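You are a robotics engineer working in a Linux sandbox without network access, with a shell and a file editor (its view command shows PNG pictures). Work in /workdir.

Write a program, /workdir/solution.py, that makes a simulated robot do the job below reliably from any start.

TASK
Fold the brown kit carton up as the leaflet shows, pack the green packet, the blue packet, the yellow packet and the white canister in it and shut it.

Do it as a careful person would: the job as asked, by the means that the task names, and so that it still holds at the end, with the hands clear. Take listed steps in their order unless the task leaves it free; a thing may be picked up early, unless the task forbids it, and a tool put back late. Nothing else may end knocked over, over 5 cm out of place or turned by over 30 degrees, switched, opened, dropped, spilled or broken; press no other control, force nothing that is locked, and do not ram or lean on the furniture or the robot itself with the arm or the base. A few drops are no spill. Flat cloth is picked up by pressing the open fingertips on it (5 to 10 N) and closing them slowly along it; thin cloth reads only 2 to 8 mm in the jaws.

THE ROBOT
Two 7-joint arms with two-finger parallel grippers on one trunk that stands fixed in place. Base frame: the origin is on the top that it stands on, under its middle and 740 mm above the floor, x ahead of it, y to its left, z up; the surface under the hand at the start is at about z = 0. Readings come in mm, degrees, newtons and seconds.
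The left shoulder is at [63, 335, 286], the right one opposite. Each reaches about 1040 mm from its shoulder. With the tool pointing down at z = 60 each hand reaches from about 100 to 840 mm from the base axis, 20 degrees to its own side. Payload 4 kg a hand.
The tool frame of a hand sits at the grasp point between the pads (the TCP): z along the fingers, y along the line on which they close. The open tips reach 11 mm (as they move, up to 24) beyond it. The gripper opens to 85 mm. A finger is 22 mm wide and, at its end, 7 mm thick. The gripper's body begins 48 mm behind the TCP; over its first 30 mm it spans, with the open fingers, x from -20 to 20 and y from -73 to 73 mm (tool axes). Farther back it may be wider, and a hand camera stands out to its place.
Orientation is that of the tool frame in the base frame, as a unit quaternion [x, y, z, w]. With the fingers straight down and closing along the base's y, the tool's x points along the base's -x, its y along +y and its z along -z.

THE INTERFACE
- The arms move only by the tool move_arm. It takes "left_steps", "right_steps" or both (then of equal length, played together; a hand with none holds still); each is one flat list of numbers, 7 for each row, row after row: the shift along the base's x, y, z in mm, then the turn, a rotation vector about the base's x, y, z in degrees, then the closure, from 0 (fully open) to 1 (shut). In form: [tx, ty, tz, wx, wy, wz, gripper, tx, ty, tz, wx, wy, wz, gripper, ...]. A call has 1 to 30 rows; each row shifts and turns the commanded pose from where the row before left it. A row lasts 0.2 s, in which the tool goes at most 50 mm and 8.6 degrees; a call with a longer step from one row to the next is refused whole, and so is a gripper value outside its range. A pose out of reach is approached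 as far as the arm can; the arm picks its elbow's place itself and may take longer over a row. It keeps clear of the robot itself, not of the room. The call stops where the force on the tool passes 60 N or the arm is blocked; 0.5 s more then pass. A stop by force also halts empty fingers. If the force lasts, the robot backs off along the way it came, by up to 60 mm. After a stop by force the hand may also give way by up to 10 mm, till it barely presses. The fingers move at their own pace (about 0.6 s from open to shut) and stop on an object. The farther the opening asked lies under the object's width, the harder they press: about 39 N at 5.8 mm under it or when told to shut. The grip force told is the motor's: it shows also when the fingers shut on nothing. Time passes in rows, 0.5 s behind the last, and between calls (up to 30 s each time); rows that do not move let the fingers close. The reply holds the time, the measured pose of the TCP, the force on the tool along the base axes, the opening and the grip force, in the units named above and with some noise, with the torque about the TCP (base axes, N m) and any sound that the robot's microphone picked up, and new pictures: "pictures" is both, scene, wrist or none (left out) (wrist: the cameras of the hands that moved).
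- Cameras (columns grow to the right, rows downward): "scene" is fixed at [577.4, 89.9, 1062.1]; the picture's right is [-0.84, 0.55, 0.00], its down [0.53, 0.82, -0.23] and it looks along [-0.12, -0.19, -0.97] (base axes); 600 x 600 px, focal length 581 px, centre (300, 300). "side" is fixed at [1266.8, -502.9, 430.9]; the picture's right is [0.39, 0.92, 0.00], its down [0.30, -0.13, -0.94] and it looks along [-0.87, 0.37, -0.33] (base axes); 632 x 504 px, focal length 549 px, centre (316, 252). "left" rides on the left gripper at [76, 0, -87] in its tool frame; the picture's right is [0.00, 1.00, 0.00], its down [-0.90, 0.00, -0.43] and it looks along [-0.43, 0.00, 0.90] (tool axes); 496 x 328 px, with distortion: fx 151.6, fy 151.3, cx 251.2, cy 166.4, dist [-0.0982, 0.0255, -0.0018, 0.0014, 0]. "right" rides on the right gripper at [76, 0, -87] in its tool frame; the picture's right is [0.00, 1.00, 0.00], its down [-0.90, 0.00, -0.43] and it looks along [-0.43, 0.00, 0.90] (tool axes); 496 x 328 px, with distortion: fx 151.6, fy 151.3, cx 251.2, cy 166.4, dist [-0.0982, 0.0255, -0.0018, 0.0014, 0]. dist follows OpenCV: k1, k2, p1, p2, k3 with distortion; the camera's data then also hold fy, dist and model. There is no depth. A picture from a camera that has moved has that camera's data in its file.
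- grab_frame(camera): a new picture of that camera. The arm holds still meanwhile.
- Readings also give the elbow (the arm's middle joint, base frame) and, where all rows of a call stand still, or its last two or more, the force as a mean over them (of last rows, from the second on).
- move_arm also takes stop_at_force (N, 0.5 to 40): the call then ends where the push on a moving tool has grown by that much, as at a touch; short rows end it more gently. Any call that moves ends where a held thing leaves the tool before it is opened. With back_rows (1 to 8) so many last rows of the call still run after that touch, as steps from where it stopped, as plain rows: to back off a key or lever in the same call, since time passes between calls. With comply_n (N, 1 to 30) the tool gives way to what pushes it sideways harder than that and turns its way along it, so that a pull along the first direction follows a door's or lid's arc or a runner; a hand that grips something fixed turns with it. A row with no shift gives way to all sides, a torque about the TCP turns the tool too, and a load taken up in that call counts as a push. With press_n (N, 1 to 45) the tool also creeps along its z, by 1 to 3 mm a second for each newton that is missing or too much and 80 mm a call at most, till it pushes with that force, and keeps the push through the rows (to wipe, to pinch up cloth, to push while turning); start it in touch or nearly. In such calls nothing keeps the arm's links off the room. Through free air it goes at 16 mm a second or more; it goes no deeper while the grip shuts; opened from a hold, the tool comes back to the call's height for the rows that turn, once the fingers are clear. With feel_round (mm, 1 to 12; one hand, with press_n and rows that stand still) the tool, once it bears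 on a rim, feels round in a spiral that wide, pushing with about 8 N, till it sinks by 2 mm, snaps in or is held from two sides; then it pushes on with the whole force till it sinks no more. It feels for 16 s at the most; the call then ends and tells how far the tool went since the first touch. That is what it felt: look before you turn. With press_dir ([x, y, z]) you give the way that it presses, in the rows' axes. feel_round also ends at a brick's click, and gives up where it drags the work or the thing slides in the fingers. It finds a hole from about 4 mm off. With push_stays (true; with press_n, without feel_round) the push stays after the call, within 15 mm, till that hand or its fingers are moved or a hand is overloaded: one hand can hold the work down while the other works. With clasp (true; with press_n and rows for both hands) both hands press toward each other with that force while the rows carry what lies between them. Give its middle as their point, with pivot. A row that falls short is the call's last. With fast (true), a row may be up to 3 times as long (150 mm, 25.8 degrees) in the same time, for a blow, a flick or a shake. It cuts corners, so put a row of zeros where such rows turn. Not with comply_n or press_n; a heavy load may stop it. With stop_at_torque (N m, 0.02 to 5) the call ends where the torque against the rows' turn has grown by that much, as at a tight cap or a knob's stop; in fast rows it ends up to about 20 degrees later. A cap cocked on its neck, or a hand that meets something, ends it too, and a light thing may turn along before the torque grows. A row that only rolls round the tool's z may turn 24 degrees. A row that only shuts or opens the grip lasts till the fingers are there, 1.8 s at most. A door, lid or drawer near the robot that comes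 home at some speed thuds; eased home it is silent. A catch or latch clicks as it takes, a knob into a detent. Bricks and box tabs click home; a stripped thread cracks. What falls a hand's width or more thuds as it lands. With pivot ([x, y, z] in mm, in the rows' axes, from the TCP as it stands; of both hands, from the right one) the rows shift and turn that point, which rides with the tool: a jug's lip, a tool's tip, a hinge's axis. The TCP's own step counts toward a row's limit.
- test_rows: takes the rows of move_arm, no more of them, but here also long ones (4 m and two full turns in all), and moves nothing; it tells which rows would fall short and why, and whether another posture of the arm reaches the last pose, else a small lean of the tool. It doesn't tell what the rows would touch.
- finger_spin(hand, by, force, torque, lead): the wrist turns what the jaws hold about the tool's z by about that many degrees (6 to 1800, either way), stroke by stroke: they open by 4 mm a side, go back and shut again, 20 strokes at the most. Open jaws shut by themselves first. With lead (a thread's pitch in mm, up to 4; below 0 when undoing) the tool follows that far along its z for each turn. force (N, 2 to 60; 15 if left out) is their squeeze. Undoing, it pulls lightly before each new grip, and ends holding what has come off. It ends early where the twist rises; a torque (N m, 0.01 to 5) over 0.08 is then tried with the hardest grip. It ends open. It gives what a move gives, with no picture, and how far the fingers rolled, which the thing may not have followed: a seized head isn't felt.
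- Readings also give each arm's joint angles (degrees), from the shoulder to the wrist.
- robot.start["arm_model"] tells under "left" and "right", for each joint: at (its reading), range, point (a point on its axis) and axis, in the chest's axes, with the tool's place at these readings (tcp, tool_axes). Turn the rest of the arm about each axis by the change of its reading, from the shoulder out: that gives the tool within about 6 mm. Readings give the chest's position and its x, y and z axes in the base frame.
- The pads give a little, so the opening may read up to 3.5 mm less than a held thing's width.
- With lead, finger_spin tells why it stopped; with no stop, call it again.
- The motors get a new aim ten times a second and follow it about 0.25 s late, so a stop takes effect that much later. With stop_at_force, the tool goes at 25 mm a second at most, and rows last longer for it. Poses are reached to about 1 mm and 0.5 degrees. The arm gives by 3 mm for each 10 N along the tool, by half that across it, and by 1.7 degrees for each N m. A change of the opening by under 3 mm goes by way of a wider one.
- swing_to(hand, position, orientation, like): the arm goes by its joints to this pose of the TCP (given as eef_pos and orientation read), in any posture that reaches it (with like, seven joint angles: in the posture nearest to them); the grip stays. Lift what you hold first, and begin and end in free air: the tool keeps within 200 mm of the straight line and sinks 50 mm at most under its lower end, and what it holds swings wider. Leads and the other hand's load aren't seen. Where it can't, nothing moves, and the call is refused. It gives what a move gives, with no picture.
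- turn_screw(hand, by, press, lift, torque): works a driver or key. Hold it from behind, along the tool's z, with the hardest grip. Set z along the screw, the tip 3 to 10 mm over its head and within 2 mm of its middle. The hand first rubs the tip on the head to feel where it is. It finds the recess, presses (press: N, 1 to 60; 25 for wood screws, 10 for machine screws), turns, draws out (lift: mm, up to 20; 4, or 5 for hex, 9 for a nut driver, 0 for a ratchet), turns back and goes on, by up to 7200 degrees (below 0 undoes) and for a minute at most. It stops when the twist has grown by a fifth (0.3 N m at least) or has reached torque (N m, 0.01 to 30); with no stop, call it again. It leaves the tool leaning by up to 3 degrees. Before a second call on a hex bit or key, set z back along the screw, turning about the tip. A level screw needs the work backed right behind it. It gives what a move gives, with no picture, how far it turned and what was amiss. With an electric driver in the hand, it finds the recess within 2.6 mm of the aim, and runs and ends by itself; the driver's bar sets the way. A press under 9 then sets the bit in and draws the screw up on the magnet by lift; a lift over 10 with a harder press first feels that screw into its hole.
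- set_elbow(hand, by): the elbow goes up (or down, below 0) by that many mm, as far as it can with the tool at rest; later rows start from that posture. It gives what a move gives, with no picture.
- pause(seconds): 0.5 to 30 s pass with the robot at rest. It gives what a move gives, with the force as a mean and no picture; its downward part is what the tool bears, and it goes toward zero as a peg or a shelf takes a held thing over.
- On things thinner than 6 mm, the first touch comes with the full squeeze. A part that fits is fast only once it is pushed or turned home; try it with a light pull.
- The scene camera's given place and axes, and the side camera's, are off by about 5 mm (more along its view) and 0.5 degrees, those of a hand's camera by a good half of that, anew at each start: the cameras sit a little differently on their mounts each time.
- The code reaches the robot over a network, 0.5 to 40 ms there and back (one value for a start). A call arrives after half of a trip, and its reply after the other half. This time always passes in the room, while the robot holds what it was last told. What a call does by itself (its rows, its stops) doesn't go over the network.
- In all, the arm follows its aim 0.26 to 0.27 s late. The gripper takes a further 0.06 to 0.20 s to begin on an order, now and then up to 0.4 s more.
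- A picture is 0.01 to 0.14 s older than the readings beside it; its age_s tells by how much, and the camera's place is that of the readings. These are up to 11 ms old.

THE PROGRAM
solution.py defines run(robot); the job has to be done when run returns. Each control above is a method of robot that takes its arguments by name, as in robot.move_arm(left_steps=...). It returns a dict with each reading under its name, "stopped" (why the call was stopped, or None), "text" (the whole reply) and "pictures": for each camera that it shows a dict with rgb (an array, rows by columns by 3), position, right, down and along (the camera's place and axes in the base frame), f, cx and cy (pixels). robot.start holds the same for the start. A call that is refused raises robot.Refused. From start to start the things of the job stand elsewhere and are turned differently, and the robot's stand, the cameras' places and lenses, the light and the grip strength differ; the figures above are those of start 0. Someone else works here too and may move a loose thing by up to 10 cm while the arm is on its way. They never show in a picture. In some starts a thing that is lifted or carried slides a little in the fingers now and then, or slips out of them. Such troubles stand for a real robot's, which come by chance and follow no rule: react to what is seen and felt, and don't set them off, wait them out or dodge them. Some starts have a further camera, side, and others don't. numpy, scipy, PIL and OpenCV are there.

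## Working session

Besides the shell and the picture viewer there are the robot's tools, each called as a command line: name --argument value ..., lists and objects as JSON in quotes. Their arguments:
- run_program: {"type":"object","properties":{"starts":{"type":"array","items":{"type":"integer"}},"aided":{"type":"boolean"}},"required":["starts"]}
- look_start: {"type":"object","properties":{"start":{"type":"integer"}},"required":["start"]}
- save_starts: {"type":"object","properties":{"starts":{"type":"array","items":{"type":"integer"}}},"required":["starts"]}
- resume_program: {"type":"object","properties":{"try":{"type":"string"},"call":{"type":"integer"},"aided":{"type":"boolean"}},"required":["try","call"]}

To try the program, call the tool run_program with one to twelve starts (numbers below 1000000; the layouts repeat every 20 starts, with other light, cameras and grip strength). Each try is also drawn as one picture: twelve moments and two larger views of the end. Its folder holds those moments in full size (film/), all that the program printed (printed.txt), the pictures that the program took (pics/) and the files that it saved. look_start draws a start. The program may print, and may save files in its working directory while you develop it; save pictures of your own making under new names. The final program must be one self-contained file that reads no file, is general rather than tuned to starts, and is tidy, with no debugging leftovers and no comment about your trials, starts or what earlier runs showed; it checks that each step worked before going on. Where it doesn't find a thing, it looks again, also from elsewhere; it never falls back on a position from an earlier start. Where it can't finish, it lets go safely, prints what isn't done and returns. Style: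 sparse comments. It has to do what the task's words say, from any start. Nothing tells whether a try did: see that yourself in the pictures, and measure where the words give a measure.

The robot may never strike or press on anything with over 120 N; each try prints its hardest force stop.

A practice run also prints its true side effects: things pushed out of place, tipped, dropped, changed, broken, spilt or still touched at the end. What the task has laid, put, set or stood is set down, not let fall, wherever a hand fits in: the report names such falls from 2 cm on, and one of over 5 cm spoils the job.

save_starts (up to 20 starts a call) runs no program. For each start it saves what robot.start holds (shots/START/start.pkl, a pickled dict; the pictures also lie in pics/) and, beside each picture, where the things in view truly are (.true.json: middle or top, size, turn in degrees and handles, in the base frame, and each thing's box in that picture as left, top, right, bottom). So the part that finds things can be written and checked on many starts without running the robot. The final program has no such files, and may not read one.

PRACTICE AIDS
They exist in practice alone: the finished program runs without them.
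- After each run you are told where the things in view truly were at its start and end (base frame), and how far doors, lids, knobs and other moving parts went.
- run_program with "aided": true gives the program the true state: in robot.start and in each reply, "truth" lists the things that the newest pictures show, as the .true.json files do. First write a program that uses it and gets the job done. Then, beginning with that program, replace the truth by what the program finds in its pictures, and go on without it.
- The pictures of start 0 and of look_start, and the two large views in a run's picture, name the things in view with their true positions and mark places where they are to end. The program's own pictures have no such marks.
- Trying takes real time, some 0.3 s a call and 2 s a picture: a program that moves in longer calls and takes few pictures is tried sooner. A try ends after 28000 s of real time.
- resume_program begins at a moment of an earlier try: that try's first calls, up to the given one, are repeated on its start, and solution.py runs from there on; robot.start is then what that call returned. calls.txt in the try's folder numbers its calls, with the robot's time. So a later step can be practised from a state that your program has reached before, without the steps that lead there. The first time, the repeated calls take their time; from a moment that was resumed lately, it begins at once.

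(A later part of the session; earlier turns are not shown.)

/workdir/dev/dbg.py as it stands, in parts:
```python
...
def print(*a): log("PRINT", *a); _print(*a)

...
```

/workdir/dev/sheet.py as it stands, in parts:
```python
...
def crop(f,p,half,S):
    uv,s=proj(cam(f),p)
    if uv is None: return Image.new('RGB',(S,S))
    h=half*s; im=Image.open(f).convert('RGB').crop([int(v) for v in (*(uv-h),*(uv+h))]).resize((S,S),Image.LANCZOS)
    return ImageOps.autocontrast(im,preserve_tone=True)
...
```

View /workdir/tmp/m723.png

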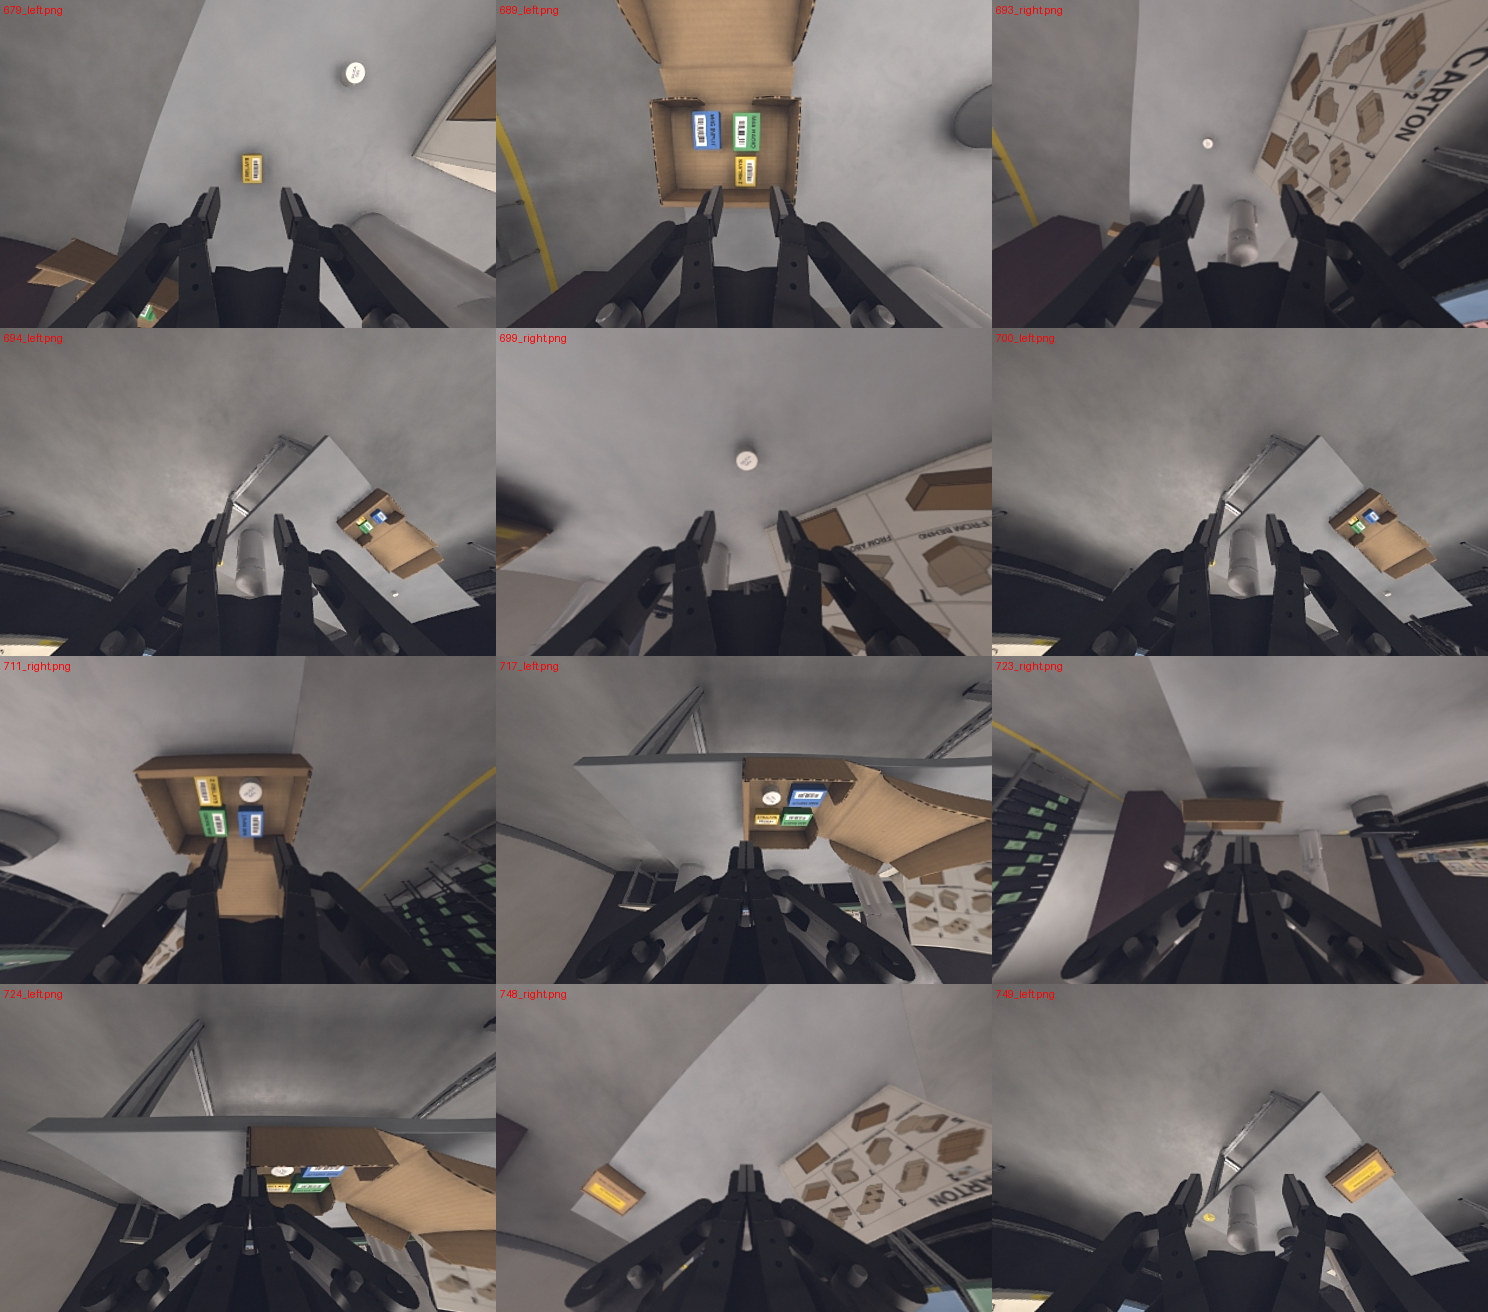

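View /workdir/runs/070_start723/film.png

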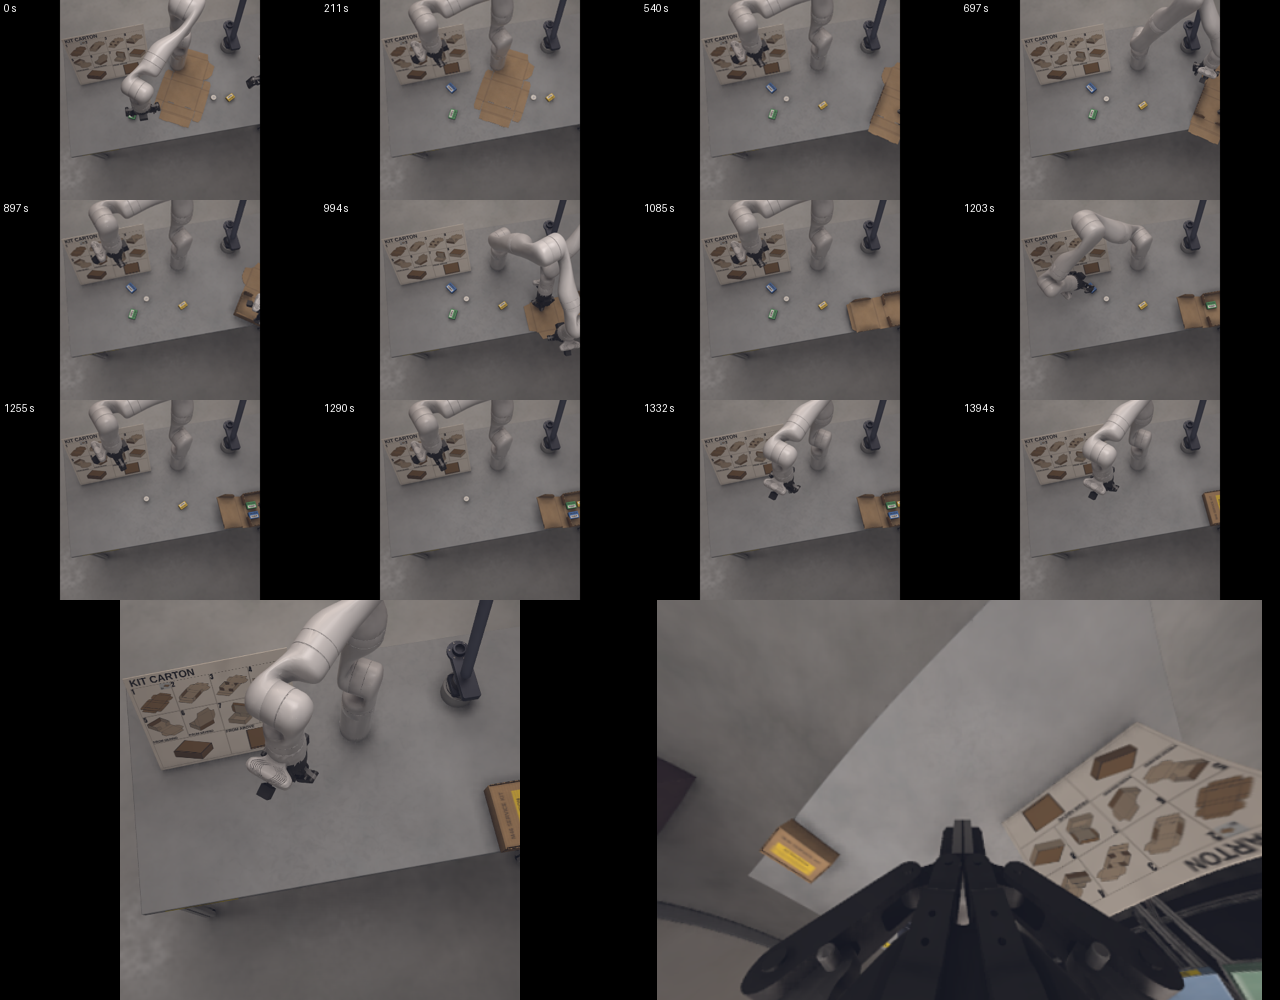

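```bash
cd /workdir && python3 - <<'E'
import glob,os
from PIL import Image,ImageOps
W=Image.new('RGB',(1280,800))
for k,s in enumerate((703,704)):
    W.paste(Image.open(f'runs/069_start{s}/film.png').convert('RGB').crop((0,600,1280,1000)),(0,400*k))
W.save('tmp/e.png')
im=Image.open('runs/070_start723/film/03_697s.png').convert('RGB'); print(im.size)
im=ImageOps.autocontrast(im.crop((0,70,290,260)).resize((1450,950),Image.LANCZOS),preserve_tone=True); im.save('tmp/lf.png')
E
```

```text
(640, 400)
```

View /workdir/tmp/e.png

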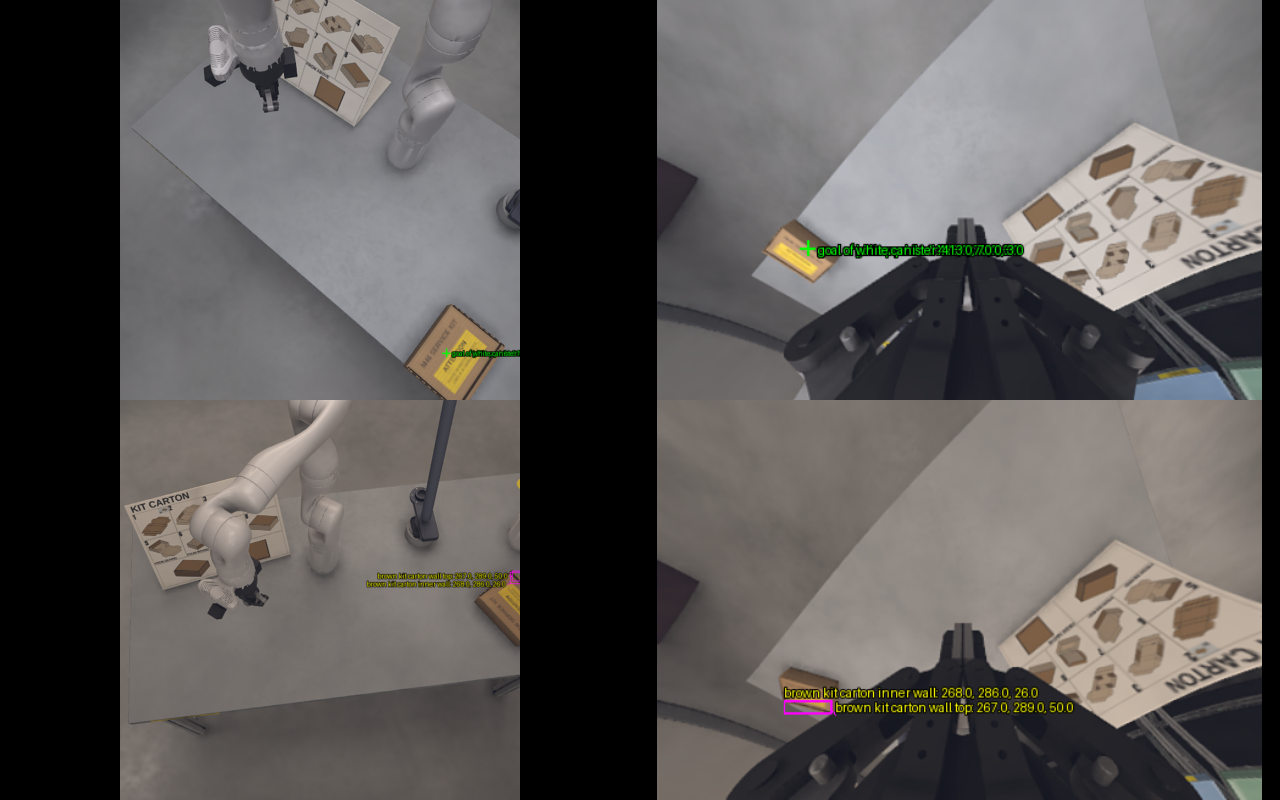

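View /workdir/tmp/lf.png

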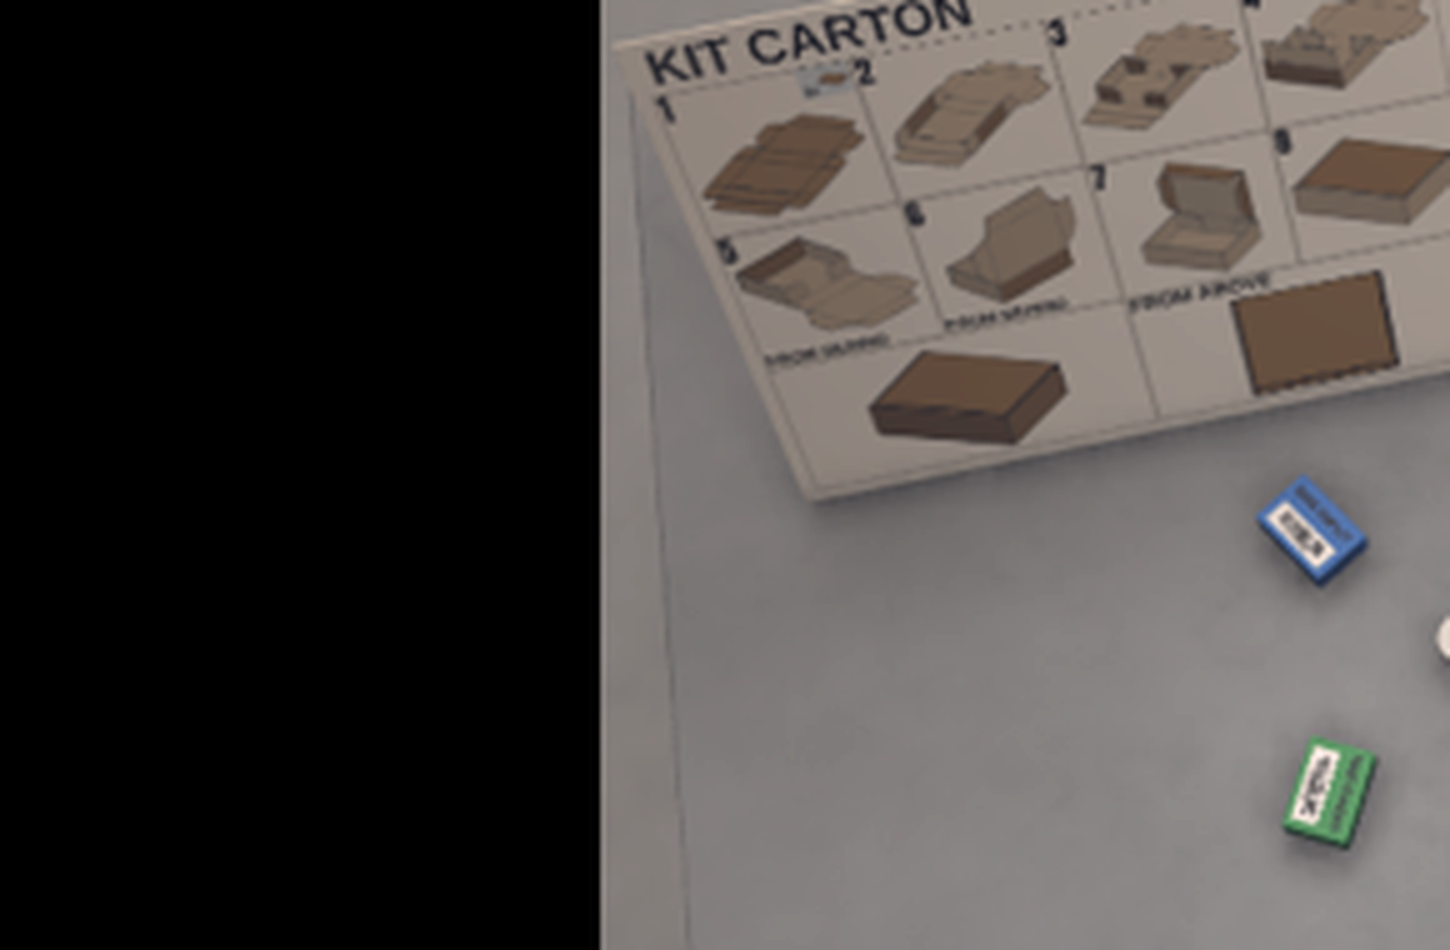

